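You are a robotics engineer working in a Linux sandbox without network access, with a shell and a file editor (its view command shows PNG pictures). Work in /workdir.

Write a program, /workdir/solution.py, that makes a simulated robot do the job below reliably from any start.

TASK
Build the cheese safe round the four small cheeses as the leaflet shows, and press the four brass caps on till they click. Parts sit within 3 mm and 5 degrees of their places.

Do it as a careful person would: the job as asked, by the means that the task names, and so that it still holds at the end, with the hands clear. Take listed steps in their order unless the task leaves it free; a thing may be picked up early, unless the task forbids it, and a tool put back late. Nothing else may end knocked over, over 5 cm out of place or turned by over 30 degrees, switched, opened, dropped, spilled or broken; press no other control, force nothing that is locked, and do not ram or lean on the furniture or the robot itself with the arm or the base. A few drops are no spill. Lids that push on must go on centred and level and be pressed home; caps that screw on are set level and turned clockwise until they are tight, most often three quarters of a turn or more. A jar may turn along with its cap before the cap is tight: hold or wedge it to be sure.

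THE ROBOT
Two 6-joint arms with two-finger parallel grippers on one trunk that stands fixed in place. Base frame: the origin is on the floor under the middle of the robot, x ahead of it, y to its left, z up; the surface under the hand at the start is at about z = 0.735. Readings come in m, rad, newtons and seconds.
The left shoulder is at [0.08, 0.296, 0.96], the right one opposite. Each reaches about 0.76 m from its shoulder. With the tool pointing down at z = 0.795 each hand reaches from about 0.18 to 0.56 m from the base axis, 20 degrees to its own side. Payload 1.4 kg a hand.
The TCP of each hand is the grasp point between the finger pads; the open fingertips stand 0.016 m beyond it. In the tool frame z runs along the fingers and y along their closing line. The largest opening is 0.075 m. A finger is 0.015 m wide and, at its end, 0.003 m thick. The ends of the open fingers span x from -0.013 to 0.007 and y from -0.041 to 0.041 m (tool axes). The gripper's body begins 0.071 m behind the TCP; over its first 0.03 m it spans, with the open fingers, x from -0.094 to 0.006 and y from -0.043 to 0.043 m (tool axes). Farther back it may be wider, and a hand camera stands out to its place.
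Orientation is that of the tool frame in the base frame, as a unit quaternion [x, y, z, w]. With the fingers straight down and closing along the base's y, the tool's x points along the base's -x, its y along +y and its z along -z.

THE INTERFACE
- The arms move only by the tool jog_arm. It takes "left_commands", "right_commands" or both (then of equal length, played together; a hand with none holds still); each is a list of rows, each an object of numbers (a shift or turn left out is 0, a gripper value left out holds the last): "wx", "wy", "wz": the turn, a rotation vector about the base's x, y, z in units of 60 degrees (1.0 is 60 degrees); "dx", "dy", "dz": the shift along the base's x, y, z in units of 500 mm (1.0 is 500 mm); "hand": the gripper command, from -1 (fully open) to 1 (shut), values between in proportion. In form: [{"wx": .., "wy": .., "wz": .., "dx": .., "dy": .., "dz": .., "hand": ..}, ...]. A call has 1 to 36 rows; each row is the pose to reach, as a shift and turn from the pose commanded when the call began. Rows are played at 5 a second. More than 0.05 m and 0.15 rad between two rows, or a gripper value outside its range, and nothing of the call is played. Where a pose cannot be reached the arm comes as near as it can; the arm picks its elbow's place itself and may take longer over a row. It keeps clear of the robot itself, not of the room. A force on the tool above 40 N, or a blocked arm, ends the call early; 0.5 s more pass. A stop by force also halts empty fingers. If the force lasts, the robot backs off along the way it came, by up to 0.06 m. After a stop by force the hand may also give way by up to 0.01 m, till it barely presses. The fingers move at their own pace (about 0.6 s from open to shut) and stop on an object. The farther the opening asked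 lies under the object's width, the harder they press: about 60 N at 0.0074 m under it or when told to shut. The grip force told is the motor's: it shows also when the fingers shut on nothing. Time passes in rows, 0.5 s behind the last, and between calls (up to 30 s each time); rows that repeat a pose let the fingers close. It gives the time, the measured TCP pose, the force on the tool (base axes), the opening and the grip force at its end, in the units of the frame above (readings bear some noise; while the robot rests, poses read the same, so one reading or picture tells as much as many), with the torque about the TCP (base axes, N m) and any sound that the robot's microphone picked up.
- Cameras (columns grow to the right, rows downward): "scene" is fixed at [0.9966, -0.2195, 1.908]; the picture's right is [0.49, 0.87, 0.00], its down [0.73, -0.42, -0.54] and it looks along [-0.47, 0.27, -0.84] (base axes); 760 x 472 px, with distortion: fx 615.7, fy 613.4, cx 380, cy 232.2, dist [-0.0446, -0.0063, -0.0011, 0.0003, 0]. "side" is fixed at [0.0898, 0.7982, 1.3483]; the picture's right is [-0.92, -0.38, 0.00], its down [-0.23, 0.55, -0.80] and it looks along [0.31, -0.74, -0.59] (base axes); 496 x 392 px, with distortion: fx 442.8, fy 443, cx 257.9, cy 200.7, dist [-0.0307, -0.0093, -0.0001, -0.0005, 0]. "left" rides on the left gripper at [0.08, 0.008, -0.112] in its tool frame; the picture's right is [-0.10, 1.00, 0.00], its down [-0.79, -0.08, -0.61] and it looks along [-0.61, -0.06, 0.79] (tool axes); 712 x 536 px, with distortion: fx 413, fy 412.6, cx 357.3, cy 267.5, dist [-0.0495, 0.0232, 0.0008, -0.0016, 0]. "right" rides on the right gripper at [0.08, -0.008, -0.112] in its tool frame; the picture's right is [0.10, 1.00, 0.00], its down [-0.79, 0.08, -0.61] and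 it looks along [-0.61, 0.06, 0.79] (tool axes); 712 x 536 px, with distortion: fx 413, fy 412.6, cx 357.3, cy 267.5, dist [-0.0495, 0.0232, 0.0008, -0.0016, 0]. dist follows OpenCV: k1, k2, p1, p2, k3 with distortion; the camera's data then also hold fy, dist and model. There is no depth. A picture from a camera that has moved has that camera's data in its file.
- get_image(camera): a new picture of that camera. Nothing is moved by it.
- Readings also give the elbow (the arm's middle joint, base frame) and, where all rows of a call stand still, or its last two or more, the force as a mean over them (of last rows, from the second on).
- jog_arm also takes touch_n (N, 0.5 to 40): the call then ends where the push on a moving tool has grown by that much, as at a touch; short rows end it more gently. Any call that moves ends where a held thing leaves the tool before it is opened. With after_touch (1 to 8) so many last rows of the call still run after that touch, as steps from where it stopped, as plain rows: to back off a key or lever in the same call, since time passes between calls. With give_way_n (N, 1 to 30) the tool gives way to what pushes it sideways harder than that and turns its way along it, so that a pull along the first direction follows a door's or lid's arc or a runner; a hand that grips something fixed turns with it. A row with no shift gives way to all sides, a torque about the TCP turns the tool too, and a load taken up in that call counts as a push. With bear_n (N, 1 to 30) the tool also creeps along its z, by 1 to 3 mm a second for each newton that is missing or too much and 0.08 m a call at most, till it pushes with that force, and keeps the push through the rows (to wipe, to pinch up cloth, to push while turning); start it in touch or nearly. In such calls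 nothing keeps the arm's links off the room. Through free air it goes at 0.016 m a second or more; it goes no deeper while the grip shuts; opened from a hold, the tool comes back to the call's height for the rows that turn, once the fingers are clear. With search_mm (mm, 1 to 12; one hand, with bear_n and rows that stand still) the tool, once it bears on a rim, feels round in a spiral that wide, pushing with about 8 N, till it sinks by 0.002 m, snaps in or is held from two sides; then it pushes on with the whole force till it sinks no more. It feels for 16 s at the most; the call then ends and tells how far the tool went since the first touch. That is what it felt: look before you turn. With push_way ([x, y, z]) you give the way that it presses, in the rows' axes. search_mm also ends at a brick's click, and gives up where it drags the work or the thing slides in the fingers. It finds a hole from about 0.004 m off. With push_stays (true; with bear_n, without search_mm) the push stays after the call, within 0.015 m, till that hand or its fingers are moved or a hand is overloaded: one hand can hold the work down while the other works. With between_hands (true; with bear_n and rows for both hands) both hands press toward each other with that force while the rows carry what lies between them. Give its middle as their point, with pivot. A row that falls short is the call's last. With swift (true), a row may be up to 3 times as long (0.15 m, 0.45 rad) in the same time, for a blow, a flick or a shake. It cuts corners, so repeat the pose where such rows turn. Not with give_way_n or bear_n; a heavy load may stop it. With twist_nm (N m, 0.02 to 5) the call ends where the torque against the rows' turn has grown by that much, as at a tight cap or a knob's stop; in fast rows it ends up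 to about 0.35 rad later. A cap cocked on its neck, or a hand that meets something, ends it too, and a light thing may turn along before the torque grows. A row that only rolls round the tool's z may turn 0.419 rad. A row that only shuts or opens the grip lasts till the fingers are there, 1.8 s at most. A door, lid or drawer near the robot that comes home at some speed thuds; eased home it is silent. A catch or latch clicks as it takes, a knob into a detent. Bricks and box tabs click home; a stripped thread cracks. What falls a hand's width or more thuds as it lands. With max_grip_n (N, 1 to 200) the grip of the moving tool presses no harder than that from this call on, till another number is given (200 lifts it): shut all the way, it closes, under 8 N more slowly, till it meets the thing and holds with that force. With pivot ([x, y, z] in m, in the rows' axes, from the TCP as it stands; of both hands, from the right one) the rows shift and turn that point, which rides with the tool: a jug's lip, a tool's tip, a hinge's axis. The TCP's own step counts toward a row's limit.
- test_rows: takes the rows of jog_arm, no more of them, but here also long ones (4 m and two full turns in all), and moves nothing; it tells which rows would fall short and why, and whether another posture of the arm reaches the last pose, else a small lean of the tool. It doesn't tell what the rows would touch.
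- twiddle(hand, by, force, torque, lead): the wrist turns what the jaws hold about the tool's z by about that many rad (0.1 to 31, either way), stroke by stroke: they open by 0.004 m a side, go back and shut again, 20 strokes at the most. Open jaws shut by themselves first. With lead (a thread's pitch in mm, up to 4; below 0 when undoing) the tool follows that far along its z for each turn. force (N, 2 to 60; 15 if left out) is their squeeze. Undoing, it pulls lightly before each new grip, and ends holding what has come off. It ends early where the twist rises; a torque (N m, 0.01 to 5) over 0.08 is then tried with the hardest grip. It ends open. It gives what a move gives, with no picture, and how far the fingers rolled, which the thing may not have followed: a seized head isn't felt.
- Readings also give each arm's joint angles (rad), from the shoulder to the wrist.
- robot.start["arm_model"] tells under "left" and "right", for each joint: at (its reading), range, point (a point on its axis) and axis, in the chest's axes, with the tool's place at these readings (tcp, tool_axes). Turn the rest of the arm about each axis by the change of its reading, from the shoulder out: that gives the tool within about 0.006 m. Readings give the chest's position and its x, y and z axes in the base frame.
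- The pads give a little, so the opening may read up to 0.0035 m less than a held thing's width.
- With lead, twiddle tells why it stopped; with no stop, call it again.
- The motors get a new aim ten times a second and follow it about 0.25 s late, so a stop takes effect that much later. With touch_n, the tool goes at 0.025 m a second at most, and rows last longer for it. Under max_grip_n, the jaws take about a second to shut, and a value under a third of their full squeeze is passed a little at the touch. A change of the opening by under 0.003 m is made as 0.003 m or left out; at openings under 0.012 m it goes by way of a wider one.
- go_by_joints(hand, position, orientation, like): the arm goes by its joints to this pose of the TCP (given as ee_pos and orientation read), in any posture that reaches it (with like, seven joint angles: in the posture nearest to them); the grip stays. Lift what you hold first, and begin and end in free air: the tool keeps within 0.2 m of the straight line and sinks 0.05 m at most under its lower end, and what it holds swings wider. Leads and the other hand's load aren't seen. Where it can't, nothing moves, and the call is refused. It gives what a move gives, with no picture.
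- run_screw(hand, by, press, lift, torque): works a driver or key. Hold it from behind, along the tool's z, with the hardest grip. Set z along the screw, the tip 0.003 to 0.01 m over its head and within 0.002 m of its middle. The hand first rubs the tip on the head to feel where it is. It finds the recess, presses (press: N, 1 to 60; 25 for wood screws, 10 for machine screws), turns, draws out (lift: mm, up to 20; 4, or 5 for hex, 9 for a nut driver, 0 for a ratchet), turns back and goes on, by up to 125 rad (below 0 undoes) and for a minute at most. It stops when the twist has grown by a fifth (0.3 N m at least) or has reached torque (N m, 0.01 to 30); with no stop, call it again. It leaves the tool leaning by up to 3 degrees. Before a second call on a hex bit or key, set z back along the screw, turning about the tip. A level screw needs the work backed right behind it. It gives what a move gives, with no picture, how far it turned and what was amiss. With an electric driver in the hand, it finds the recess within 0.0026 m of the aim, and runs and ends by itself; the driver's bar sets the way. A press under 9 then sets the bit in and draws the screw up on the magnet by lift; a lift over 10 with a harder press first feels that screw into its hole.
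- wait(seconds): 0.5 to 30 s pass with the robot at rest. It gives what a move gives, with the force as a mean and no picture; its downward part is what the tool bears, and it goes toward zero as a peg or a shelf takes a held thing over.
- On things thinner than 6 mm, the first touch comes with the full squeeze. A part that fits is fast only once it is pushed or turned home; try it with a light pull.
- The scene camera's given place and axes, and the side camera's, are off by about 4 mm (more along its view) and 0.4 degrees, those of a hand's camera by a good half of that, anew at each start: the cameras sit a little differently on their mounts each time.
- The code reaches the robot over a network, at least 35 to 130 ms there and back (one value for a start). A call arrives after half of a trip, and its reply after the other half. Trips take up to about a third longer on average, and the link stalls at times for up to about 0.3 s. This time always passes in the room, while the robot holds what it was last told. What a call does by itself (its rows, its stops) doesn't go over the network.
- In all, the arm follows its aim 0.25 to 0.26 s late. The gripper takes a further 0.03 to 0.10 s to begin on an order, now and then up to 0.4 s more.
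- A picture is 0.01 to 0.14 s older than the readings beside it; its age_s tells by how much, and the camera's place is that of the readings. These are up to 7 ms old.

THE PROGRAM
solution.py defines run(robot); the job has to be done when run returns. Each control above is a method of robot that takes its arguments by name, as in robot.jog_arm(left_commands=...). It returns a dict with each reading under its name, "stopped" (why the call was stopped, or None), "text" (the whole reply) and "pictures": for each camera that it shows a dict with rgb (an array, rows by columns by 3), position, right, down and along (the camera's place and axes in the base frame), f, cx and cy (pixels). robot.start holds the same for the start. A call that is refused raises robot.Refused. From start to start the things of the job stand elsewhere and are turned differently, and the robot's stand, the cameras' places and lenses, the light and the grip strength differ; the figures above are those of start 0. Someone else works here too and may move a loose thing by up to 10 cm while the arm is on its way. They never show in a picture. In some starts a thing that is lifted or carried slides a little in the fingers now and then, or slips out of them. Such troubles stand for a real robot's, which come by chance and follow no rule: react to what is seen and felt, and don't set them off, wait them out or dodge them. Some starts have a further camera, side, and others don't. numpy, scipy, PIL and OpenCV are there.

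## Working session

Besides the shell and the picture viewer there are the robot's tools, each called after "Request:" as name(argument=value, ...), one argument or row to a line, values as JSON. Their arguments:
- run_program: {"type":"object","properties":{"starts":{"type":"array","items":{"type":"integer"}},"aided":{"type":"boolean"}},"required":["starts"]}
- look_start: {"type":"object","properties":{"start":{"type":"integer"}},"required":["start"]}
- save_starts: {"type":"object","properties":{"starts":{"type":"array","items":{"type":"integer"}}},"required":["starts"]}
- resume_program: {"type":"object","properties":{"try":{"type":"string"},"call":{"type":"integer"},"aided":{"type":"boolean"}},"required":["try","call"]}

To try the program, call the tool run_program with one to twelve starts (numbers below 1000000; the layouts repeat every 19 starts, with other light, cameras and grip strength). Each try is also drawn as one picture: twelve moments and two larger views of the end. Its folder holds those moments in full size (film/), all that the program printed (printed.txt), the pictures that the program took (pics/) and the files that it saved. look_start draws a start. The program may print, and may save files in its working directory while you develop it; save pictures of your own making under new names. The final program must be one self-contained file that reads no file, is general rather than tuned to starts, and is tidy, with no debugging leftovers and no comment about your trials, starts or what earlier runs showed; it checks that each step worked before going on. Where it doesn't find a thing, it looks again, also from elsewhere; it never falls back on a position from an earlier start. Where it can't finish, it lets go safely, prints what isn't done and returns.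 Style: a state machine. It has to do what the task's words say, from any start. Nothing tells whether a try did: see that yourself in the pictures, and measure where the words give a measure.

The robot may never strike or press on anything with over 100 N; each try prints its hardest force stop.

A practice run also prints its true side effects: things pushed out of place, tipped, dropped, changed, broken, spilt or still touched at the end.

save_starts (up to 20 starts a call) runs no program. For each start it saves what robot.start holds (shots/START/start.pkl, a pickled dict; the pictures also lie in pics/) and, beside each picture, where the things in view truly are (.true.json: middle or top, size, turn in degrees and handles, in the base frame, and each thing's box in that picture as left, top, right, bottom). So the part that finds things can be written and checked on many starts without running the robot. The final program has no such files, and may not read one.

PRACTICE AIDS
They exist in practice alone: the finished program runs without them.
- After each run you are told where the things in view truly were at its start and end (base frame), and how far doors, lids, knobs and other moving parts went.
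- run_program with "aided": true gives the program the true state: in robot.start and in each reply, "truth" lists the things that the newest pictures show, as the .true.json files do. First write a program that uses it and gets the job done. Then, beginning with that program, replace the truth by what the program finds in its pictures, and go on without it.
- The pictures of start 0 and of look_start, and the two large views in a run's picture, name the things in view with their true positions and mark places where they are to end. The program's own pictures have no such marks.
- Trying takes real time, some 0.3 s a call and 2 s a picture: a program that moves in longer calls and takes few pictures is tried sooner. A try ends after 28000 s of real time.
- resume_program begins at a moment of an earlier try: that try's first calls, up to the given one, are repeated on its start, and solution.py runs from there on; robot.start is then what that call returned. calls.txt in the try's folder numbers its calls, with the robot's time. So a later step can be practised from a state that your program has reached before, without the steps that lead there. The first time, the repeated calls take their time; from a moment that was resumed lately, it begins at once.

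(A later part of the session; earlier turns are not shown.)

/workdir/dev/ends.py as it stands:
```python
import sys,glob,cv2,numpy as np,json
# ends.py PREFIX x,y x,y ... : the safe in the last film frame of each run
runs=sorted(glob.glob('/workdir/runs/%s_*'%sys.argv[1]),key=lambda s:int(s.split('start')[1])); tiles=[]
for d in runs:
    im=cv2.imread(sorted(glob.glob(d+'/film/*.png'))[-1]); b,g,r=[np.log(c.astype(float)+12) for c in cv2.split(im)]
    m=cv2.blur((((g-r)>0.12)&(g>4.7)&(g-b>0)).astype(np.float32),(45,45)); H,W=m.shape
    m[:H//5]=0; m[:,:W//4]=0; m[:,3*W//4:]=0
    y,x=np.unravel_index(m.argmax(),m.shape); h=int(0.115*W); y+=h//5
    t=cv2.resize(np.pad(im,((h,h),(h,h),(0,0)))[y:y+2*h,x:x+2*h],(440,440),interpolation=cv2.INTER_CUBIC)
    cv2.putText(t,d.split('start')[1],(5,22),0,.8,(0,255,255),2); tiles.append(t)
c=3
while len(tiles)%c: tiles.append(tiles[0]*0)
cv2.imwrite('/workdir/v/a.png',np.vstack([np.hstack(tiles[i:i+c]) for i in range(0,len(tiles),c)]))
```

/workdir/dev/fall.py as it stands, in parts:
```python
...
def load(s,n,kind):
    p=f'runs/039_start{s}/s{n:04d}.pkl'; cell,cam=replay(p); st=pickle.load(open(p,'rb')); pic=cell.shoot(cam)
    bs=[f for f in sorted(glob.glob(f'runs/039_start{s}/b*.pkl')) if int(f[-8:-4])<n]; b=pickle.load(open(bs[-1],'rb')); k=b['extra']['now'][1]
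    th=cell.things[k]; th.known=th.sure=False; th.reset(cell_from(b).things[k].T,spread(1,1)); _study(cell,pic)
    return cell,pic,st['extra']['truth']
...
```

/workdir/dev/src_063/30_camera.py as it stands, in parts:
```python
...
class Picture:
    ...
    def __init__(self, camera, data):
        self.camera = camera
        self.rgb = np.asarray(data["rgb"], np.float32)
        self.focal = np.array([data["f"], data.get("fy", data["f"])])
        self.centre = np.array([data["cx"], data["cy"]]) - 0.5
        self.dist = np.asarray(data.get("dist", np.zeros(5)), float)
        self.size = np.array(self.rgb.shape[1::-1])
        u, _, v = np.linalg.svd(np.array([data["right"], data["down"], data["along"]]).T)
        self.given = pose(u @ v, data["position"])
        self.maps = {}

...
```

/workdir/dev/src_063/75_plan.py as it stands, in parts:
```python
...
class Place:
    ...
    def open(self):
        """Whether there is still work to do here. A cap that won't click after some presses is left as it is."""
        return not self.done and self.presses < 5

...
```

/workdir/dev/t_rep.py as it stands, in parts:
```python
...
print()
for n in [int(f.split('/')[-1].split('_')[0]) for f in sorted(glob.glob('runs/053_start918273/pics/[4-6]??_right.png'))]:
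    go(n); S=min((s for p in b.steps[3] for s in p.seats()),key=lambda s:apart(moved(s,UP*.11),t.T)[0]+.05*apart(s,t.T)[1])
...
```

Request:
run_program(
  starts=[195022,155441,380548,666114,70748,570185,914461,253392,478989],
)

```text
start 195022: the program ran to its end; ended at 1532 s after 787 calls; force stops 0; side effects: none; picture: runs/063_start195022/film.png
truly, at the start (base frame, m): marble base middle [0.486, 0.067, 0.749], turned -91.0 degrees; grooved post middle [0.549, 0.362, 0.815], turned -89.0 degrees; grooved post middle [0.551, 0.31, 0.815], turned -89.0 degrees; grooved post middle [0.552, 0.258, 0.815], turned -89.0 degrees; grooved post middle [0.553, 0.206, 0.815], turned -89.0 degrees; slatted rack middle [0.58, -0.174, 0.759], turned -89.0 degrees; small round cheese middle [0.647, 0.106, 0.748], turned -107.0 degrees; small round cheese middle [0.309, 0.123, 0.753], turned 12.0 degrees; small round cheese middle [0.421, -0.109, 0.748], turned -12.0 degrees; small round cheese middle [0.343, -0.092, 0.753], turned 47.0 degrees; mesh panel middle [0.329, 0.273, 0.794], turned -89.0 degrees; mesh panel middle [0.379, 0.274, 0.794], turned -89.0 degrees; mesh panel middle [0.429, 0.275, 0.794], turned -89.0 degrees; mesh panel middle [0.479, 0.276, 0.794], turned -89.0 degrees; green roof middle [0.379, -0.264, 0.759], turned 114.0 degrees; brass acorn cap middle [0.572, -0.295, 0.744], turned 28.0 degrees
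truly, at the end (base frame, m): marble base middle [0.486, 0.067, 0.749], turned -91.0 degrees; grooved post middle [0.557, 0.137, 0.821], turned -90.0 degrees; grooved post middle [0.417, 0.138, 0.821], turned -91.0 degrees; grooved post middle [0.415, -0.003, 0.821], turned -90.0 degrees; grooved post middle [0.556, -0.003, 0.821], turned -91.0 degrees; slatted rack middle [0.486, 0.067, 0.781], turned -90.0 degrees; small round cheese middle [0.457, 0.036, 0.78], turned -97.0 degrees; small round cheese middle [0.516, 0.097, 0.78], turned -118.0 degrees; small round cheese middle [0.517, 0.037, 0.78], turned 0.0 degrees; small round cheese middle [0.457, 0.099, 0.78], turned 96.0 degrees; mesh panel middle [0.557, 0.066, 0.817], turned -90.0 degrees; mesh panel middle [0.485, -0.003, 0.817], turned 0.0 degrees; mesh panel middle [0.416, 0.067, 0.817], turned -90.0 degrees; mesh panel middle [0.486, 0.137, 0.817], turned 0.0 degrees; green roof middle [0.487, 0.067, 0.897], turned 180.0 degrees; brass acorn cap middle [0.556, -0.003, 0.897], turned -91.0 degrees
mishap: stopped in row 3 (left hand): the held thing left the tool; the commanded pose is now the measured one
mishap: the panel sits askew
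The cheese safe is built.

start 155441: the program ran to its end; ended at 1370 s after 714 calls; force stops 0; side effects: none; picture: runs/063_start155441/film.png
truly, at the start (base frame, m): marble base middle [0.481, 0.113, 0.749], turned -84.0 degrees; grooved post middle [0.578, 0.414, 0.815], turned -90.0 degrees; grooved post middle [0.579, 0.362, 0.815], turned -90.0 degrees; grooved post middle [0.579, 0.31, 0.815], turned -90.0 degrees; grooved post middle [0.579, 0.258, 0.815], turned -90.0 degrees; slatted rack middle [0.583, -0.072, 0.759], turned -86.0 degrees; small round cheese middle [0.629, 0.196, 0.748], turned 81.0 degrees; small round cheese middle [0.29, 0.213, 0.752], turned 36.0 degrees; small round cheese middle [0.33, 0.062, 0.756], turned 50.0 degrees; small round cheese middle [0.326, -0.088, 0.748], turned -2.0 degrees; mesh panel middle [0.353, 0.338, 0.794], turned -90.0 degrees; mesh panel middle [0.403, 0.338, 0.794], turned -90.0 degrees; mesh panel middle [0.453, 0.338, 0.794], turned -90.0 degrees; mesh panel middle [0.503, 0.338, 0.794], turned -90.0 degrees; green roof middle [0.398, -0.249, 0.759], turned -16.0 degrees; brass acorn cap middle [0.28, -0.028, 0.744], turned -12.0 degrees
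truly, at the end (base frame, m): marble base middle [0.481, 0.113, 0.749], turned -84.0 degrees; grooved post middle [0.543, 0.19, 0.821], turned -173.0 degrees; grooved post middle [0.403, 0.175, 0.821], turned -84.0 degrees; grooved post middle [0.558, 0.051, 0.821], turned -84.0 degrees; slatted rack middle [0.48, 0.114, 0.781], turned -84.0 degrees; small round cheese middle [0.452, 0.082, 0.78], turned -59.0 degrees; small round cheese middle [0.447, 0.141, 0.78], turned 73.0 degrees; small round cheese middle [0.506, 0.147, 0.78], turned 79.0 degrees; mesh panel middle [0.487, 0.043, 0.817], turned -174.0 degrees; mesh panel middle [0.411, 0.105, 0.817], turned 96.0 degrees; mesh panel middle [0.551, 0.121, 0.817], turned 96.0 degrees; mesh panel middle [0.473, 0.183, 0.817], turned -174.0 degrees; green roof middle [0.48, 0.113, 0.897], turned 7.0 degrees; brass acorn cap middle [0.543, 0.19, 0.897], turned 158.0 degrees; brass acorn cap middle [0.403, 0.175, 0.897], turned -154.0 degrees; brass acorn cap middle [0.418, 0.036, 0.897], turned -150.0 degrees
The cheese safe is built.

start 380548: the program ran to its end; ended at 1434 s after 746 calls; force stops 0; side effects: none; picture: runs/063_start380548/film.png
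truly, at the start (base frame, m): marble base middle [0.516, -0.07, 0.749], turned 160.0 degrees; grooved post middle [0.595, 0.259, 0.815], turned -80.0 degrees; grooved post middle [0.604, 0.207, 0.815], turned -80.0 degrees; grooved post middle [0.613, 0.156, 0.815], turned -80.0 degrees; grooved post middle [0.621, 0.105, 0.815], turned -80.0 degrees; slatted rack middle [0.766, -0.311, 0.759], turned -81.0 degrees; small round cheese middle [0.333, 0.112, 0.756], turned 91.0 degrees; small round cheese middle [0.35, 0.029, 0.756], turned -24.0 degrees; small round cheese middle [0.442, -0.226, 0.748], turned 105.0 degrees; small round cheese middle [0.309, -0.075, 0.753], turned -61.0 degrees; mesh panel middle [0.353, 0.241, 0.794], turned -90.0 degrees; mesh panel middle [0.403, 0.241, 0.794], turned -90.0 degrees; mesh panel middle [0.453, 0.241, 0.794], turned -90.0 degrees; mesh panel middle [0.503, 0.24, 0.794], turned -90.0 degrees; green roof middle [0.381, -0.356, 0.759], turned 180.0 degrees; brass acorn cap middle [0.59, -0.246, 0.744], turned -174.0 degrees
truly, at the end (base frame, m): marble base middle [0.516, -0.07, 0.749], turned 160.0 degrees; grooved post middle [0.474, 0.02, 0.821], turned -110.0 degrees; grooved post middle [0.426, -0.111, 0.821], turned -110.0 degrees; grooved post middle [0.606, -0.028, 0.821], turned -110.0 degrees; grooved post middle [0.558, -0.16, 0.821], turned -110.0 degrees; slatted rack middle [0.517, -0.069, 0.781], turned -20.0 degrees; small round cheese middle [0.534, -0.108, 0.78], turned 40.0 degrees; small round cheese middle [0.556, -0.052, 0.78], turned -47.0 degrees; small round cheese middle [0.478, -0.087, 0.78], turned -89.0 degrees; mesh panel middle [0.582, -0.094, 0.817], turned -110.0 degrees;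 mesh panel middle [0.492, -0.135, 0.817], turned 160.0 degrees; mesh panel middle [0.45, -0.046, 0.817], turned -110.0 degrees; mesh panel middle [0.54, -0.004, 0.817], turned -20.0 degrees; green roof middle [0.517, -0.07, 0.897], turned -110.0 degrees; brass acorn cap middle [0.426, -0.111, 0.897], turned 109.0 degrees; brass acorn cap middle [0.558, -0.159, 0.898], turned -94.0 degrees
mishap: stopped in row 5 (right hand): the held thing left the tool; the commanded pose is now the measured one
mishap: the post lies badly in the fingers
mishap: stopped in row 7 (right hand): the held thing left the tool; the commanded pose is now the measured one
The cheese safe is built.

start 666114: the program ran to its end; ended at 1652 s after 861 calls; force stops 0; side effects: none; picture: runs/063_start666114/film.png
truly, at the start (base frame, m): marble base middle [0.436, 0.056, 0.749], turned -89.0 degrees; grooved post middle [0.547, 0.356, 0.815], turned -91.0 degrees; grooved post middle [0.545, 0.304, 0.815], turned -91.0 degrees; grooved post middle [0.544, 0.252, 0.815], turned -91.0 degrees; grooved post middle [0.543, 0.2, 0.815], turned -91.0 degrees; slatted rack middle [0.539, -0.139, 0.759], turned -173.0 degrees; small round cheese middle [0.265, 0.16, 0.756], turned 165.0 degrees; small round cheese middle [0.417, -0.105, 0.748], turned 165.0 degrees; small round cheese middle [0.243, -0.126, 0.748], turned -82.0 degrees; small round cheese middle [0.28, -0.058, 0.756], turned 120.0 degrees; mesh panel middle [0.278, 0.279, 0.794], turned -86.0 degrees; mesh panel middle [0.328, 0.282, 0.794], turned -86.0 degrees; mesh panel middle [0.378, 0.286, 0.794], turned -86.0 degrees; mesh panel middle [0.428, 0.289, 0.794], turned -86.0 degrees; green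 roof middle [0.321, -0.26, 0.759], turned 173.0 degrees; brass acorn cap middle [0.33, -0.12, 0.744], turned 76.0 degrees
truly, at the end (base frame, m): marble base middle [0.436, 0.056, 0.749], turned -89.0 degrees; grooved post middle [0.505, 0.127, 0.821], turned -88.0 degrees; grooved post middle [0.508, -0.012, 0.821], turned -89.0 degrees; grooved post middle [0.368, -0.016, 0.821], turned -178.0 degrees; grooved post middle [0.364, 0.124, 0.821], turned -89.0 degrees; slatted rack middle [0.437, 0.056, 0.781], turned -178.0 degrees; small round cheese middle [0.406, 0.024, 0.78], turned 111.0 degrees; small round cheese middle [0.406, 0.084, 0.78], turned -104.0 degrees; small round cheese middle [0.466, 0.086, 0.78], turned 25.0 degrees; small round cheese middle [0.469, 0.026, 0.78], turned -161.0 degrees; mesh panel middle [0.438, -0.014, 0.817], turned 1.0 degrees; mesh panel middle [0.366, 0.054, 0.817], turned -89.0 degrees; mesh panel middle [0.434, 0.126, 0.817], turned 1.0 degrees; mesh panel middle [0.506, 0.057, 0.817], turned -89.0 degrees; green roof middle [0.437, 0.056, 0.897], turned -179.0 degrees; brass acorn cap middle [0.364, 0.124, 0.897], turned -157.0 degrees
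mishap: the cap did not go down
mishap: the cap did not go down
mishap: the cap did not go down
mishap: the cap did not go down
mishap: the cap did not go down
mishap: the cap did not go down
The cheese safe is built.

start 70748: the program ran to its end; ended at 1539 s after 784 calls; force stops 0; side effects: none; picture: runs/063_start70748/film.png
truly, at the start (base frame, m): marble base middle [0.482, 0.097, 0.749], turned -90.0 degrees; grooved post middle [0.591, 0.386, 0.815], turned -74.0 degrees; grooved post middle [0.605, 0.336, 0.815], turned -74.0 degrees; grooved post middle [0.619, 0.286, 0.815], turned -74.0 degrees; grooved post middle [0.632, 0.236, 0.815], turned -74.0 degrees; slatted rack middle [0.565, -0.095, 0.759], turned -81.0 degrees; small round cheese middle [0.339, 0.218, 0.756], turned -29.0 degrees; small round cheese middle [0.316, 0.145, 0.756], turned 153.0 degrees; small round cheese middle [0.307, 0.06, 0.756], turned 76.0 degrees; small round cheese middle [0.326, -0.009, 0.756], turned 118.0 degrees; mesh panel middle [0.333, 0.337, 0.794], turned -90.0 degrees; mesh panel middle [0.383, 0.337, 0.794], turned -90.0 degrees; mesh panel middle [0.433, 0.337, 0.794], turned -90.0 degrees; mesh panel middle [0.483, 0.337, 0.794], turned -90.0 degrees; green roof middle [0.388, -0.186, 0.759], turned -87.0 degrees; brass acorn cap middle [0.54, -0.21, 0.744], turned 87.0 degrees
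truly, at the end (base frame, m): marble base middle [0.482, 0.097, 0.749], turned -90.0 degrees; grooved post middle [0.552, 0.167, 0.821], turned -89.0 degrees; grooved post middle [0.412, 0.167, 0.821], turned -90.0 degrees; grooved post middle [0.552, 0.027, 0.821], turned -90.0 degrees; grooved post middle [0.412, 0.027, 0.821], turned -90.0 degrees; slatted rack middle [0.482, 0.097, 0.781], turned 0.0 degrees; small round cheese middle [0.514, 0.126, 0.78], turned 92.0 degrees; small round cheese middle [0.513, 0.067, 0.78], turned 117.0 degrees; mesh panel middle [0.552, 0.097, 0.817], turned -90.0 degrees; mesh panel middle [0.481, 0.026, 0.817], turned 180.0 degrees; mesh panel middle [0.481, 0.167, 0.817], turned 180.0 degrees; mesh panel middle [0.412, 0.097, 0.817], turned 90.0 degrees; green roof middle [0.482, 0.097, 0.897], turned -90.0 degrees; brass acorn cap middle [0.412, 0.167, 0.897], turned -128.0 degrees; brass acorn cap middle [0.552, 0.027, 0.897], turned -167.0 degrees; brass acorn cap middle [0.552, 0.167, 0.897], turned 102.0 degrees
mishap: the panel rests on a post
mishap: the panel sits askew
mishap: no free path
The cheese safe is built.

start 570185: the program ran to its end; ended at 1383 s after 702 calls; force stops 0; side effects: none; picture: runs/063_start570185/film.png
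truly, at the start (base frame, m): marble base middle [0.42, 0.149, 0.749], turned -93.0 degrees; grooved post middle [0.534, 0.454, 0.815], turned -80.0 degrees; grooved post middle [0.544, 0.403, 0.815], turned -80.0 degrees; grooved post middle [0.553, 0.351, 0.815], turned -80.0 degrees; grooved post middle [0.563, 0.3, 0.815], turned -80.0 degrees; slatted rack middle [0.583, -0.197, 0.759], turned -8.0 degrees; small round cheese middle [0.268, 0.259, 0.756], turned -87.0 degrees; small round cheese middle [0.277, -0.035, 0.748], turned 162.0 degrees; small round cheese middle [0.516, -0.029, 0.748], turned 136.0 degrees; small round cheese middle [0.274, 0.094, 0.756], turned 136.0 degrees; mesh panel middle [0.289, 0.386, 0.794], turned -90.0 degrees; mesh panel middle [0.339, 0.386, 0.794], turned -90.0 degrees; mesh panel middle [0.389, 0.387, 0.794], turned -90.0 degrees; mesh panel middle [0.439, 0.387, 0.794], turned -90.0 degrees; green roof middle [0.329, -0.183, 0.759], turned -95.0 degrees; brass acorn cap middle [0.572, 0.243, 0.744], turned 69.0 degrees
truly, at the end (base frame, m): marble base middle [0.42, 0.149, 0.749], turned -93.0 degrees; grooved post middle [0.346, 0.083, 0.821], turned 87.0 degrees; grooved post middle [0.486, 0.075, 0.821], turned 177.0 degrees; grooved post middle [0.494, 0.215, 0.821], turned 87.0 degrees; grooved post middle [0.354, 0.223, 0.821], turned -93.0 degrees; slatted rack middle [0.42, 0.149, 0.781], turned -4.0 degrees; small round cheese middle [0.453, 0.177, 0.78], turned 13.0 degrees; small round cheese middle [0.389, 0.121, 0.78], turned 166.0 degrees; small round cheese middle [0.393, 0.181, 0.78], turned -168.0 degrees; mesh panel middle [0.49, 0.145, 0.817], turned -93.0 degrees; mesh panel middle [0.35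, 0.153, 0.817], turned 87.0 degrees; mesh panel middle [0.416, 0.079, 0.817], turned 177.0 degrees; mesh panel middle [0.423, 0.219, 0.817], turned 177.0 degrees; green roof middle [0.42, 0.149, 0.897], turned -93.0 degrees; brass acorn cap middle [0.354, 0.223, 0.897], turned 100.0 degrees; brass acorn cap middle [0.486, 0.075, 0.897], turned -150.0 degrees
mishap: stopped in row 5 (left hand): the held thing left the tool; the commanded pose is now the measured one
The cheese safe is built.

start 914461: the program ran to its end; ended at 1378 s after 752 calls; force stops 0; side effects: none; picture: runs/063_start914461/film.png
truly, at the start (base frame, m): marble base middle [0.432, 0.037, 0.749], turned -95.0 degrees; grooved post middle [0.527, 0.359, 0.815], turned -88.0 degrees; grooved post middle [0.528, 0.307, 0.815], turned -88.0 degrees; grooved post middle [0.53, 0.255, 0.815], turned -88.0 degrees; grooved post middle [0.532, 0.203, 0.815], turned -88.0 degrees; slatted rack middle [0.513, -0.167, 0.759], turned -95.0 degrees; small round cheese middle [0.351, 0.173, 0.748], turned -6.0 degrees; small round cheese middle [0.28, 0.082, 0.756], turned -20.0 degrees; small round cheese middle [0.28, 0.012, 0.756], turned 50.0 degrees; small round cheese middle [0.28, -0.058, 0.756], turned 120.0 degrees; mesh panel middle [0.283, 0.287, 0.794], turned -90.0 degrees; mesh panel middle [0.333, 0.287, 0.794], turned -90.0 degrees; mesh panel middle [0.383, 0.287, 0.794], turned -90.0 degrees; mesh panel middle [0.433, 0.287, 0.794], turned -90.0 degrees; green roof middle [0.35, -0.19, 0.759], turned -90.0 degrees; brass acorn cap middle [0.228, -0.127, 0.744], turned -156.0 degrees
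truly, at the end (base frame, m): marble base middle [0.432, 0.037, 0.749], turned -95.0 degrees; grooved post middle [0.495, -0.04, 0.821], turned -95.0 degrees; grooved post middle [0.507, 0.1, 0.821], turned -95.0 degrees; grooved post middle [0.356, -0.027, 0.821], turned -95.0 degrees; grooved post middle [0.368, 0.113, 0.821], turned -95.0 degrees; slatted rack middle [0.433, 0.036, 0.781], turned 85.0 degrees; small round cheese middle [0.467, 0.064, 0.78], turned 123.0 degrees; small round cheese middle [0.401, 0.009, 0.78], turned -57.0 degrees; small round cheese middle [0.46, 0.003, 0.78], turned -105.0 degrees; small round cheese middle [0.406, 0.068, 0.78], turned 106.0 degrees; mesh panel middle [0.502, 0.03, 0.817], turned -95.0 degrees; mesh panel middle [0.438, 0.106, 0.817], turned 175.0 degrees; mesh panel middle [0.362, 0.044, 0.817], turned -95.0 degrees; mesh panel middle [0.426, -0.033, 0.817], turned -5.0 degrees; green roof middle [0.432, 0.037, 0.898], turned -95.0 degrees; brass acorn cap middle [0.368, 0.113, 0.897], turned 89.0 degrees
mishap: the cheese sits askew
mishap: the panel rests on a post
The cheese safe is built.

start 253392: the program ran to its end; ended at 2012 s after 1017 calls; force stops 0; side effects: none; picture: runs/063_start253392/film.png
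truly, at the start (base frame, m): marble base middle [0.497, 0.056, 0.749], turned 94.0 degrees; grooved post middle [0.568, 0.346, 0.815], turned -91.0 degrees; grooved post middle [0.567, 0.294, 0.815], turned -91.0 degrees; grooved post middle [0.565, 0.242, 0.815], turned -91.0 degrees; grooved post middle [0.564, 0.19, 0.815], turned -91.0 degrees; slatted rack middle [0.592, -0.167, 0.759], turned -100.0 degrees; small round cheese middle [0.343, 0.164, 0.756], turned -96.0 degrees; small round cheese middle [0.335, 0.094, 0.756], turned -26.0 degrees; small round cheese middle [0.363, 0.021, 0.753], turned -117.0 degrees; small round cheese middle [0.303, -0.076, 0.753], turned 149.0 degrees; mesh panel middle [0.314, 0.289, 0.794], turned -89.0 degrees; mesh panel middle [0.364, 0.29, 0.794], turned -89.0 degrees; mesh panel middle [0.414, 0.291, 0.794], turned -89.0 degrees; mesh panel middle [0.464, 0.292, 0.794], turned -89.0 degrees; green roof middle [0.399, -0.273, 0.759], turned -10.0 degrees; brass acorn cap middle [0.663, -0.016, 0.744], turned 51.0 degrees
truly, at the end (base frame, m): marble base middle [0.497, 0.056, 0.749], turned 94.0 degrees; grooved post middle [0.431, -0.018, 0.821], turned -86.0 degrees; grooved post middle [0.562, 0.131, 0.821], turned -86.0 degrees; grooved post middle [0.422, 0.122, 0.821], turned -86.0 degrees; grooved post middle [0.571, -0.009, 0.821], turned -86.0 degrees; slatted rack middle [0.497, 0.057, 0.781], turned -87.0 degrees; small round cheese middle [0.465, 0.085, 0.78], turned -1.0 degrees; small round cheese middle [0.525, 0.088, 0.78], turned 130.0 degrees; small round cheese middle [0.467, 0.025, 0.78], turned 94.0 degrees; small round cheese middle [0.525, 0.029, 0.78], turned -151.0 degrees; mesh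 panel middle [0.566, 0.06, 0.817], turned -86.0 degrees; mesh panel middle [0.491, 0.126, 0.817], turned 4.0 degrees; mesh panel middle [0.426, 0.051, 0.817], turned -86.0 degrees; mesh panel middle [0.5, -0.014, 0.817], turned 4.0 degrees; green roof middle [0.497, 0.056, 0.898], turned 4.0 degrees; brass acorn cap middle [0.422, 0.122, 0.897], turned -142.0 degrees
mishap: the post did not go down
mishap: the cap did not go down
mishap: the cap did not go down
mishap: the cap did not go down
mishap: the cap sits askew
mishap: the cap did not go down
mishap: the cap did not go down
mishap: the cap did not go down
mishap: the cap did not go down
mishap: stopped in row 5 (right hand): the held thing left the tool; the commanded pose is now the measured one
The cheese safe is built.

start 478989: the program ran to its end; ended at 1502 s after 759 calls; force stops 0; side effects: none; picture: runs/063_start478989/film.png
truly, at the start (base frame, m): marble base middle [0.484, 0.037, 0.749], turned -86.0 degrees; grooved post middle [0.61, 0.346, 0.815], turned -87.0 degrees; grooved post middle [0.613, 0.295, 0.815], turned -87.0 degrees; grooved post middle [0.616, 0.243, 0.815], turned -87.0 degrees; grooved post middle [0.62, 0.191, 0.815], turned -87.0 degrees; slatted rack middle [0.573, -0.144, 0.759], turned -100.0 degrees; small round cheese middle [0.33, 0.152, 0.756], turned -90.0 degrees; small round cheese middle [0.33, 0.082, 0.756], turned -20.0 degrees; small round cheese middle [0.33, 0.012, 0.756], turned 50.0 degrees; small round cheese middle [0.451, -0.131, 0.748], turned -35.0 degrees; mesh panel middle [0.324, 0.283, 0.794], turned -92.0 degrees; mesh panel middle [0.374, 0.281, 0.794], turned -92.0 degrees; mesh panel middle [0.424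, 0.28, 0.794], turned -92.0 degrees; mesh panel middle [0.474, 0.278, 0.794], turned -92.0 degrees; green roof middle [0.394, -0.28, 0.759], turned 175.0 degrees; brass acorn cap middle [0.319, -0.116, 0.744], turned -88.0 degrees
truly, at the end (base frame, m): marble base middle [0.484, 0.037, 0.749], turned -86.0 degrees; grooved post middle [0.549, 0.112, 0.821], turned -177.0 degrees; grooved post middle [0.418, -0.037, 0.821], turned -86.0 degrees; grooved post middle [0.409, 0.103, 0.821], turned -87.0 degrees; grooved post middle [0.558, -0.029, 0.821], turned -86.0 degrees; slatted rack middle [0.484, 0.038, 0.781], turned -87.0 degrees; small round cheese middle [0.513, 0.069, 0.78], turned 20.0 degrees; small round cheese middle [0.517, 0.01, 0.78], turned -109.0 degrees; small round cheese middle [0.452, 0.067, 0.78], turned 46.0 degrees; small round cheese middle [0.455, 0.006, 0.78], turned -107.0 degrees; mesh panel middle [0.479, 0.107, 0.817], turned 4.0 degrees; mesh panel middle [0.414, 0.032, 0.817], turned 94.0 degrees; mesh panel middle [0.487, -0.033, 0.817], turned 3.0 degrees; mesh panel middle [0.554, 0.041, 0.817], turned -86.0 degrees; green roof middle [0.483, 0.037, 0.897], turned -176.0 degrees; brass acorn cap middle [0.549, 0.112, 0.897], turned 121.0 degrees
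mishap: stopped in row 7 (left hand): the held thing left the tool; the commanded pose is now the measured one
mishap: stopped in row 7 (left hand): the held thing left the tool; the commanded pose is now the measured one
mishap: stopped in row 13 (right hand): the held thing left the tool; the commanded pose is now the measured one
The cheese safe is built.
```

```bash
cd /workdir && python3 dev/ends.py 063 && for d in runs/063_*; do echo $d $(grep -c -i "snap\|click" $d/calls.txt); done; ls runs/063_start253392 runs/063_start253392/film; cat dev/ps.py; for r in 051 052 053 059; do cat runs/${r}_*/printed.txt; done | grep mishap | cut -c1-60 | sort | uniq -c
```

```text
runs/063_start155441 0
runs/063_start195022 0
runs/063_start253392 0
runs/063_start380548 0
runs/063_start478989 0
runs/063_start570185 0
runs/063_start666114 0
runs/063_start70748 0
runs/063_start914461 0
runs/063_start253392:
calls.txt
film
film.png
pics
printed.txt
solution.py

runs/063_start253392/film:
00_0s.png
01_52s.png
02_104s.png
03_187s.png
04_302s.png
05_476s.png
06_737s.png
07_910s.png
08_1121s.png
09_1380s.png
10_1706s.png
11_2012s.png
import sys,glob,cv2,numpy as np
# ps.py RUN cols n n n : raw pictures of a run
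d=glob.glob('/workdir/runs/%s*'%sys.argv[1])[0]; c=int(sys.argv[2]); w=min(712,1780//c); tiles=[]
for n in sys.argv[3:]:
    f=glob.glob(d+'/pics/%03d_*.png'%int(n))[0]
    t=cv2.resize(cv2.imread(f)[:400],(w,w*400//712),interpolation=cv2.INTER_AREA); cv2.putText(t,f.split('/')[-1][:-4],(5,20),0,.6,(0,255,255),2); tiles.append(t)
while len(tiles)%c: tiles.append(tiles[0]*0)
cv2.imwrite('/workdir/v/a.png',np.vstack([np.hstack(tiles[i:i+c]) for i in range(0,len(tiles),c)]))
      2 mishap: left hand out of reach, approached as far as the arm
      2 mishap: missed the cap
      1 mishap: missed the cheese
      1 mishap: no free path
      1 mishap: stopped in row 3 (right hand): the held thing left t
      1 mishap: stopped in row 36 (left hand): the held thing left t
      1 mishap: stopped in row 4 (right hand): the held thing left t
      1 mishap: stopped in row 5 (left hand): the held thing left th
      1 mishap: stopped in row 7 (right hand): the held thing left t
      1 mishap: the cap did not click
      3 mishap: the cap did not go down
      1 mishap: the cheese did not go down
      2 mishap: the cheese sits askew
      6 mishap: the panel did not go down
      1 mishap: the panel is caught on something
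     21 mishap: the panel rests on a post
      7 mishap: the panel sits askew
      1 mishap: the post did not go down
      1 mishap: the post lies badly in the fingers
      1 mishap: the rack did not go down
```

View /workdir/v/a.png

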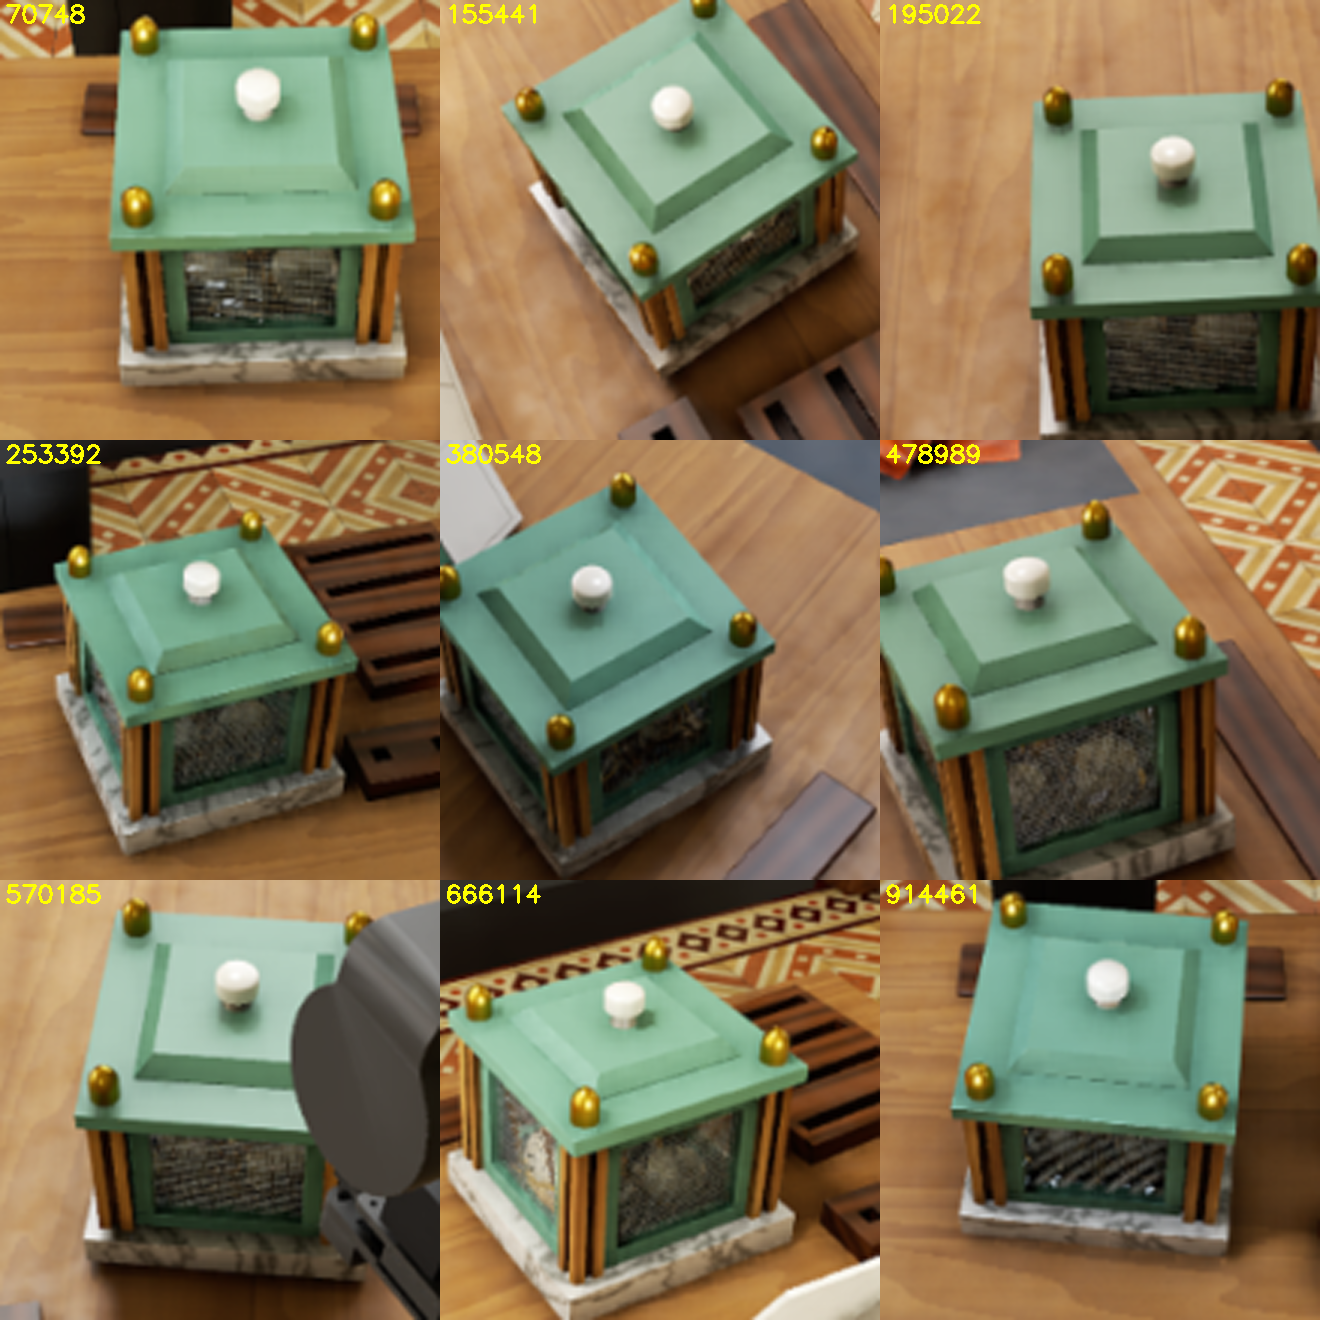

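```bash
cd /workdir && cat > dev/four.py <<'EOF'
import sys,glob,cv2,numpy as np,json,re
# four.py PREFIX x,y per run (base middle): a hand picture from after the cheeses, before the panels, that best shows the rack
tiles=[]; B={a.split('=')[0]:np.array([*map(float,a.split('=')[1].split(',')),.78]) for a in sys.argv[2:]}
for d in sorted(glob.glob('/workdir/runs/%s_*'%sys.argv[1]),key=lambda s:int(s.split('start')[1])):
    s=d.split('start')[1]; best=None
    fs=sorted(glob.glob(d+'/pics/*.png'),key=lambda f:int(f.split('/')[-1].split('_')[0]))
    for f in fs:
        n=int(f.split('/')[-1].split('_')[0])
        if not 290<n<400 or not f.endswith(('left.png','right.png')): continue
        j=json.load(open(f[:-4]+'.json')); P=np.array([j['right'],j['down'],j['along']])@(B[s]-j['position'])
        if P[2]<.1: continue
        uv=P[:2]/P[2]*j['f']+(j['cx'],j['cy']); r=.075*j['f']/P[2]
        if min(uv)<r*.8 or uv[0]>712-r*.8: continue
        im=cv2.imread(f); t=cv2.getRectSubPix(im,(int(2*r),int(2*r)),tuple(uv)); t=cv2.resize(t,(300,300)); g=t.astype(float)
        steep=-(B[s]-j['position'])[2]/np.linalg.norm(P); dark=((g.max(2)-g.min(2)<18)&(g.max(2)<110)).mean(); m=steep-2*dark
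        if best is None or m>best[0]: best=(m,t,n)
    t=best[1]; cv2.putText(t,'%s #%d'%(s,best[2]),(5,22),0,.7,(0,255,255),2); tiles.append(t)
while len(tiles)%5: tiles.append(tiles[0]*0)
cv2.imwrite('/workdir/v/a.png',np.vstack([np.hstack(tiles[i:i+5]) for i in range(0,len(tiles),5)]))
EOF
python3 dev/four.py 063 195022=.486,.067 155441=.481,.113 380548=.516,-.07 666114=.436,.056 70748=.482,.097 570185=.42,.149 914461=.432,.037 253392=.497,.056 478989=.484,.037; ls runs/063_start666114/pics | grep png | awk -F_ '$1>540' | sort -n | tr '\n' ' ' | sed 's/.png//g; s/_left/l/g; s/_right/r/g'
```

```text
544l 545r 548l 549r 553l 555l 567r 569r 573r 576r 579l 580r 583l 584r 588l 589r 592l 593r 600l 602l 612r 618r 621r 624r 626r 629r 631r 636r 638r 643r 645r 649r 651r 655r 659r 662l 663r 665l 666r 668l 669r 674l 675r 681l 682r 686l 687r 691r 694l 695r 696r 697r 702r 705r 709r 713r 715r 718l 719r 721l 722r 727l 728r 730l 731r 735l 736r 740r 743l 744r 746l 747r 751l 752r 755l 756r 761l 763l 773r 776r 778r 783r 785r 790r 792l 795l 800r 802r 806r 808r 811l 812r 814l 815r 817l 818r 823l 824r 827l 828r 832l 833r 838r 841l 842r 843r 845l 846r 851l 852r 855l 856r 860l 861r 865r 867r 869l 870r 872l 873r 875l 876r 880l 881r 886r 888r 889r 890r 895r 899r 903r 906r 911l 913l 
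```

View /workdir/v/a.png

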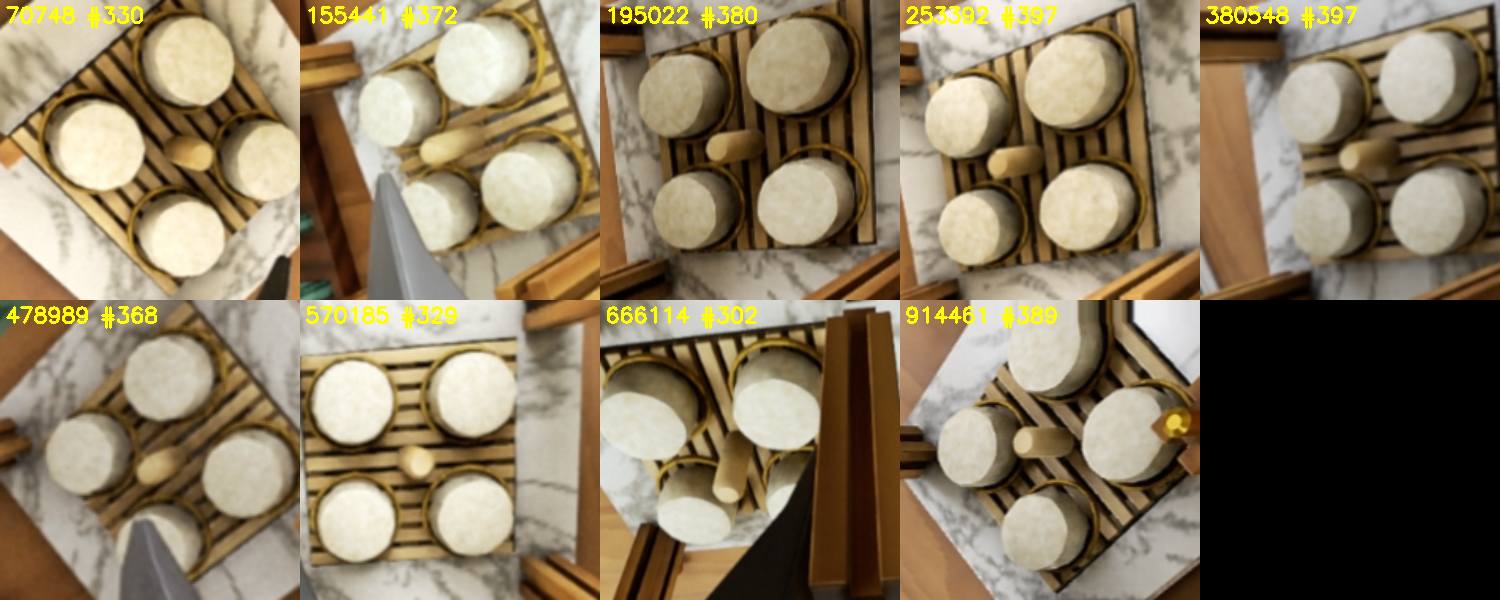

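```bash
cd /workdir && python3 dev/ps.py 063_start666114 4 659 662 665 668 674 675 681 686 718 721 727 730 735 746 751 755 811 817 823 832 845 851 855 872; cp v/a.png v/b.png;  ls runs/063_start253392/pics | grep png | awk -F_ '$1>620' | sort -n | tr '\n' ' ' | sed 's/.png//g; s/_left/l/g; s/_right/r/g'
```

```text
621l 622r 626l 627r 632r 635l 636r 638l 639r 641l 642r 645l 646r 650l 651r 655r 659l 660r 662l 663r 665l 666r 671l 672r 674l 675r 679l 680r 683l 684r 686r 688l 692l 694l 699l 701l 705r 706l 708r 709l 711r 712l 717r 718l 722r 723l 727l 731r 732l 734r 735l 737r 738l 743r 744l 748r 749l 753l 756r 757l 759r 760l 762r 763l 766r 767l 771r 772l 777l 780r 781l 783r 784l 786r 787l 792r 793l 797r 798l 802l 807l 810l 813l 815l 820l 823l 825l 830l 832l 836l 839l 844r 846r 859r 863r 867r 873r 875r 879r 881r 887r 889r 894r 896r 899r 901r 905r 908r 911l 912r 914l 915r 917l 918r 923l 924r 929l 930r 933l 934r 939l 941l 952r 954r 960r 962r 967r 969l 973r 975r 979r 983r 986l 987r 992l 993r 997l 998r 1001l 1002r 1006l 1008l 1021r 1023r 1027r 1033r 1035r 1038r 1040r 1044r 1046r 1050l 1051r 1053l 1054r 1057l 1058r 1062l 1063r 1066l 1067r 1070r 1072r 
```

View /workdir/v/b.png

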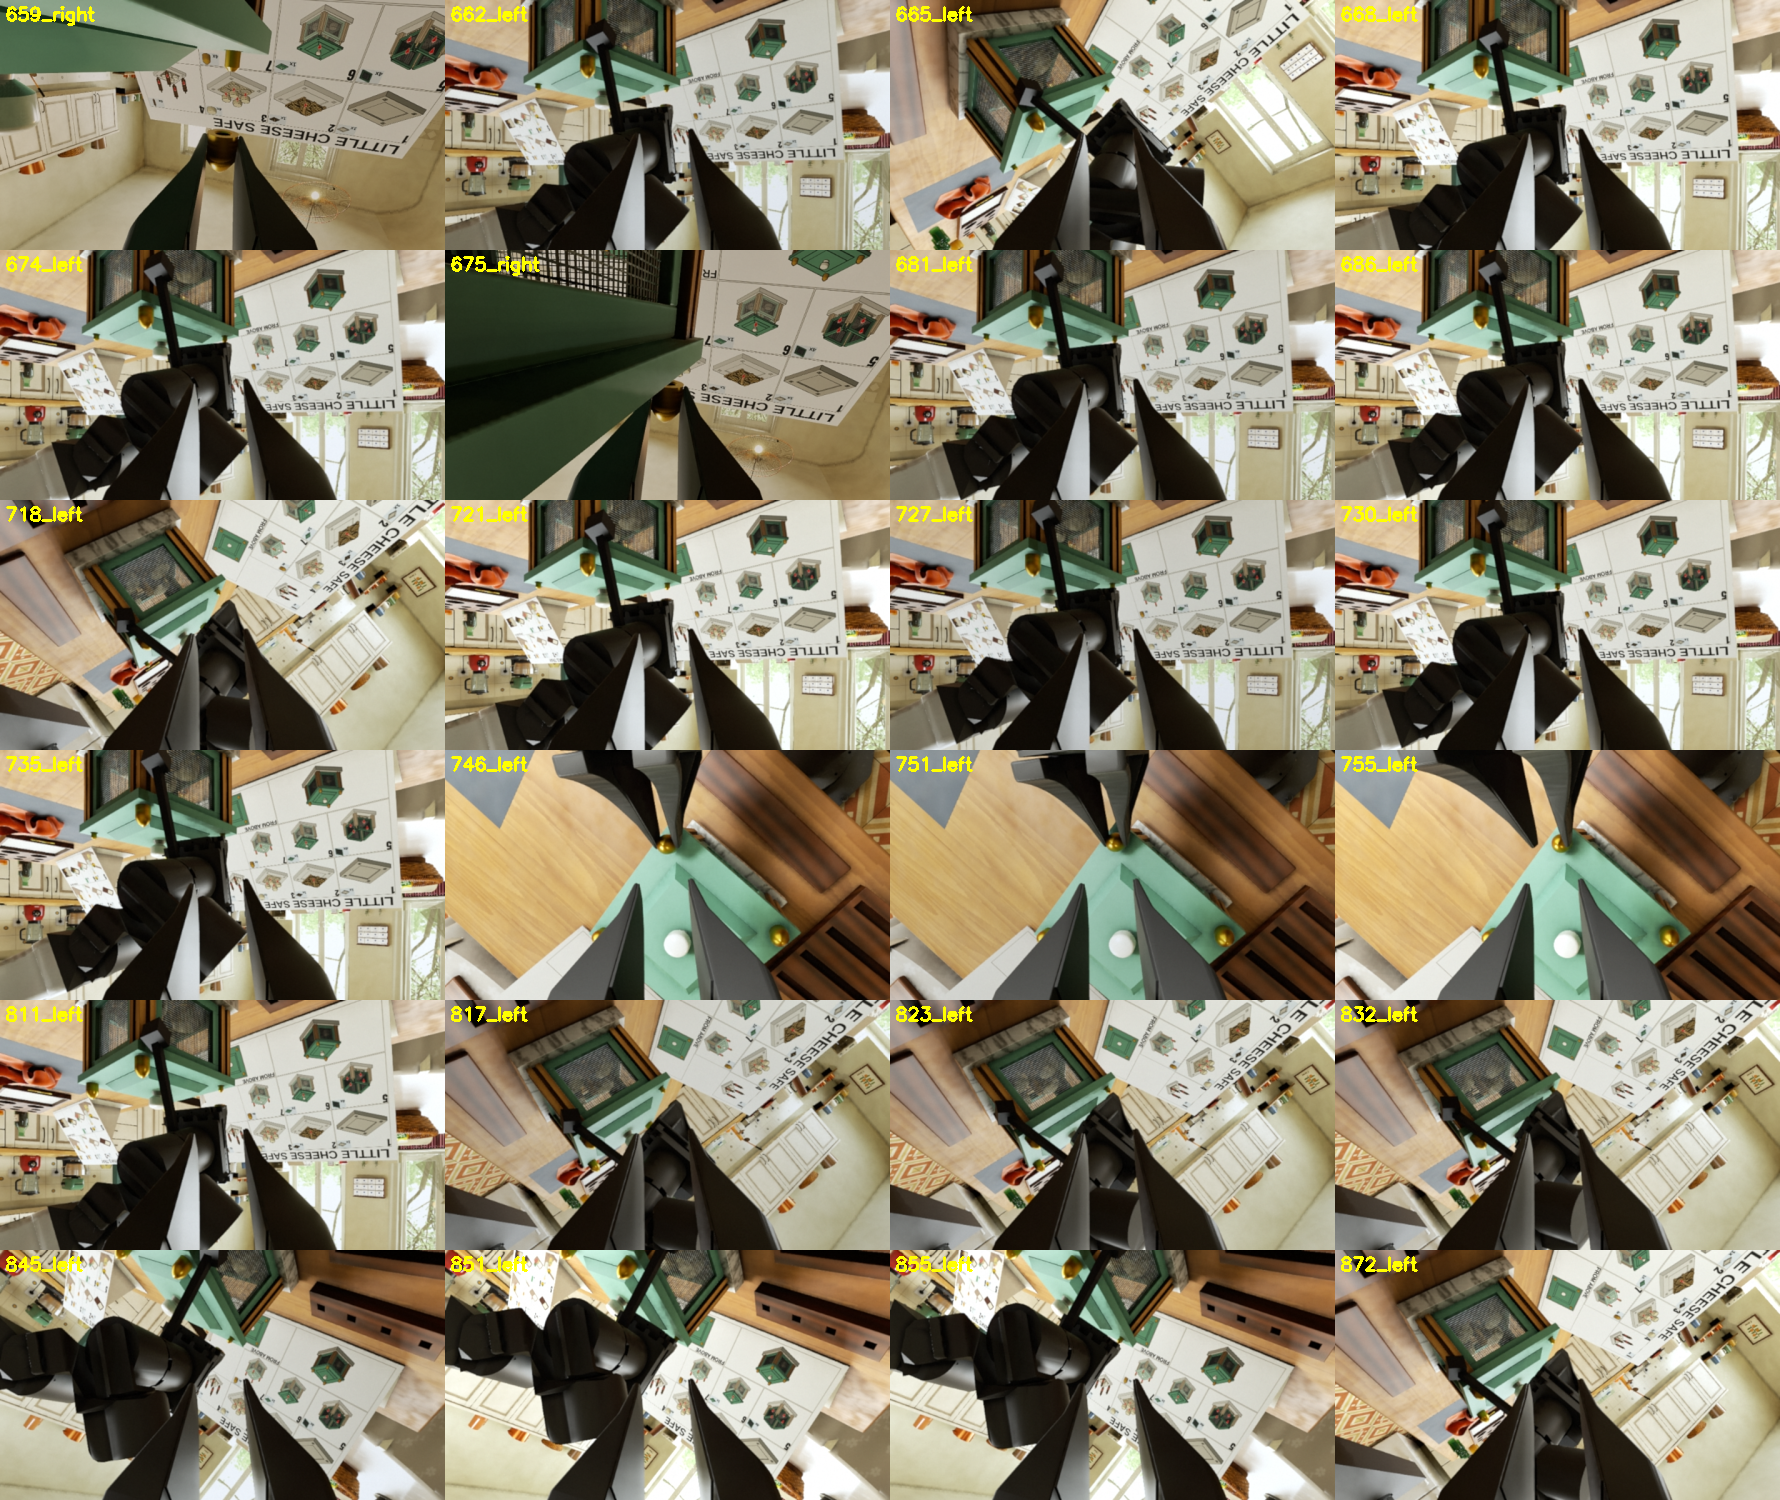

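```bash
cd /workdir && python3 dev/ps.py 063_start253392 5 705 708 711 712 717 718 722 731 734 737 743 744 756 759 762 766 780 783 786 792 797 911 914 917 923 929 986 992 997 1001; cat dev/t.py; grep -n "def travel" -A32 src/60_arm.py | head -60
```

```text
exec(open('/workdir/dev/rig.py').read()); exec(open('/workdir/dev/fake.py').read()); save=lambda *a,**k:0
n=int(sys.argv[1]); cell,F=staged(n); b=Builder(cell); b.steps=places(cell.known('base')[0]); b.yard=yard(*cell.known('base','roof','rack')); F.width=lambda k:b.how.width
for t in cell.known('cap'):
    if t.middle[1]>.45: t.known=False
import inspect
F.heard=lambda:'snap' if any(f.function=='clinch' and f.frame.f_locals.get('force')==22 for f in inspect.stack(0)) else None
Place.suits=lambda p,o:True
LOADS.update({k:0 for k in LOADS})
Cell.study=lambda cell,cam,*w:{t:True for t in w}
def scan(cell,pic,*w):
    t=b.thing
    if not t.known and t.kind=='cap': t.local=pose(rz(heading(t.T[:3,2])),(*t.T[:2,3],TABLE))@shift(.011,0,0)@LYING['cap']
    t.known=t.sure=True; cell.unseen[:]=False
Cell.scan=scan
if len(sys.argv)<3: note=lambda *a:log(*a) if a[0]=='move' else 0; _l=log; log=lambda *a:0 if a[0]=='==' else _l(*a)
_path=Arm.path_to
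def path_to(arm,goal,margin=.022):
    r=_path(arm,goal,margin)
    if not r: print('nopath',CALLS[0],arm.side,margin); pickle.dump(dict(state_of(cell),extra=dict(side=arm.side,goal=goal)),open('/tmp/noway%d.pkl'%n,'wb'))
    return r
Arm.path_to=path_to
t0=time.time(); drive(b,b.choose,most=4); print(time.time()-t0,F.rows,CALLS)
232:    def travel(self, goal, first=True):
233-        """Goes round everything to a posture, aiming high for the joints' drag. If it comes first, the other arm makes way."""
234-        if not self.aim_known and self.room(self.q[None])[0] > 0.012:
235-            self.set_aim()
236-        way, first = np.linspace(self.q, goal, 12), first and not self.other.held
237-        if first and (self.room(way) < np.minimum(self.room(way, ignore=[self.other]), 0.035)).any():
238-            self.other.rest()
239-        legs = self.path_to(goal, 0.022)
240-        if not legs and first:
241-            self.other.rest()
242-        legs = legs or self.path_to(goal, 0.014)
243-        if not legs:
244-            raise NoWay("no free path")
245-        start, aims = self.joints_for_reported(self.aim), []
246-        for leg in legs:
247-            for corner in leg:
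248-                T = self.reported(np.linspace(start, corner, 12))
249-                steps = np.array([apart(A, B) for A, B in zip(T, T[1:])]).max(0) * 11
250-                length = max(steps[0] / 0.044, steps[1] / 0.135, np.abs(corner - start).max() / 0.17)
251-                t = np.linspace(0, 1, int(1.35 * length) + 2 + (len(leg) == 1))[1:, None]
252-                aims += list(start + (corner - start) * (0.3 * t + 0.7 * t * t * (3 - 2 * t)))
253-                start = corner
254-            aims += aims[-1:]
255-        aims = np.array(aims)
256-        aims[:-1, 1:3] -= DRAG * self.strain(aims[:-1])[:, :2]
257-        self.play(list(self.reported(aims)))
258-
259-    # -- fine moves
260-
261-    def steer(self, *corners, step=0.015):
262-        """Commands one posture after the other, in rows of at most this step."""
263-        start, aims = self.joints_for_reported(self.aim), []
264-        for corner in corners:
```

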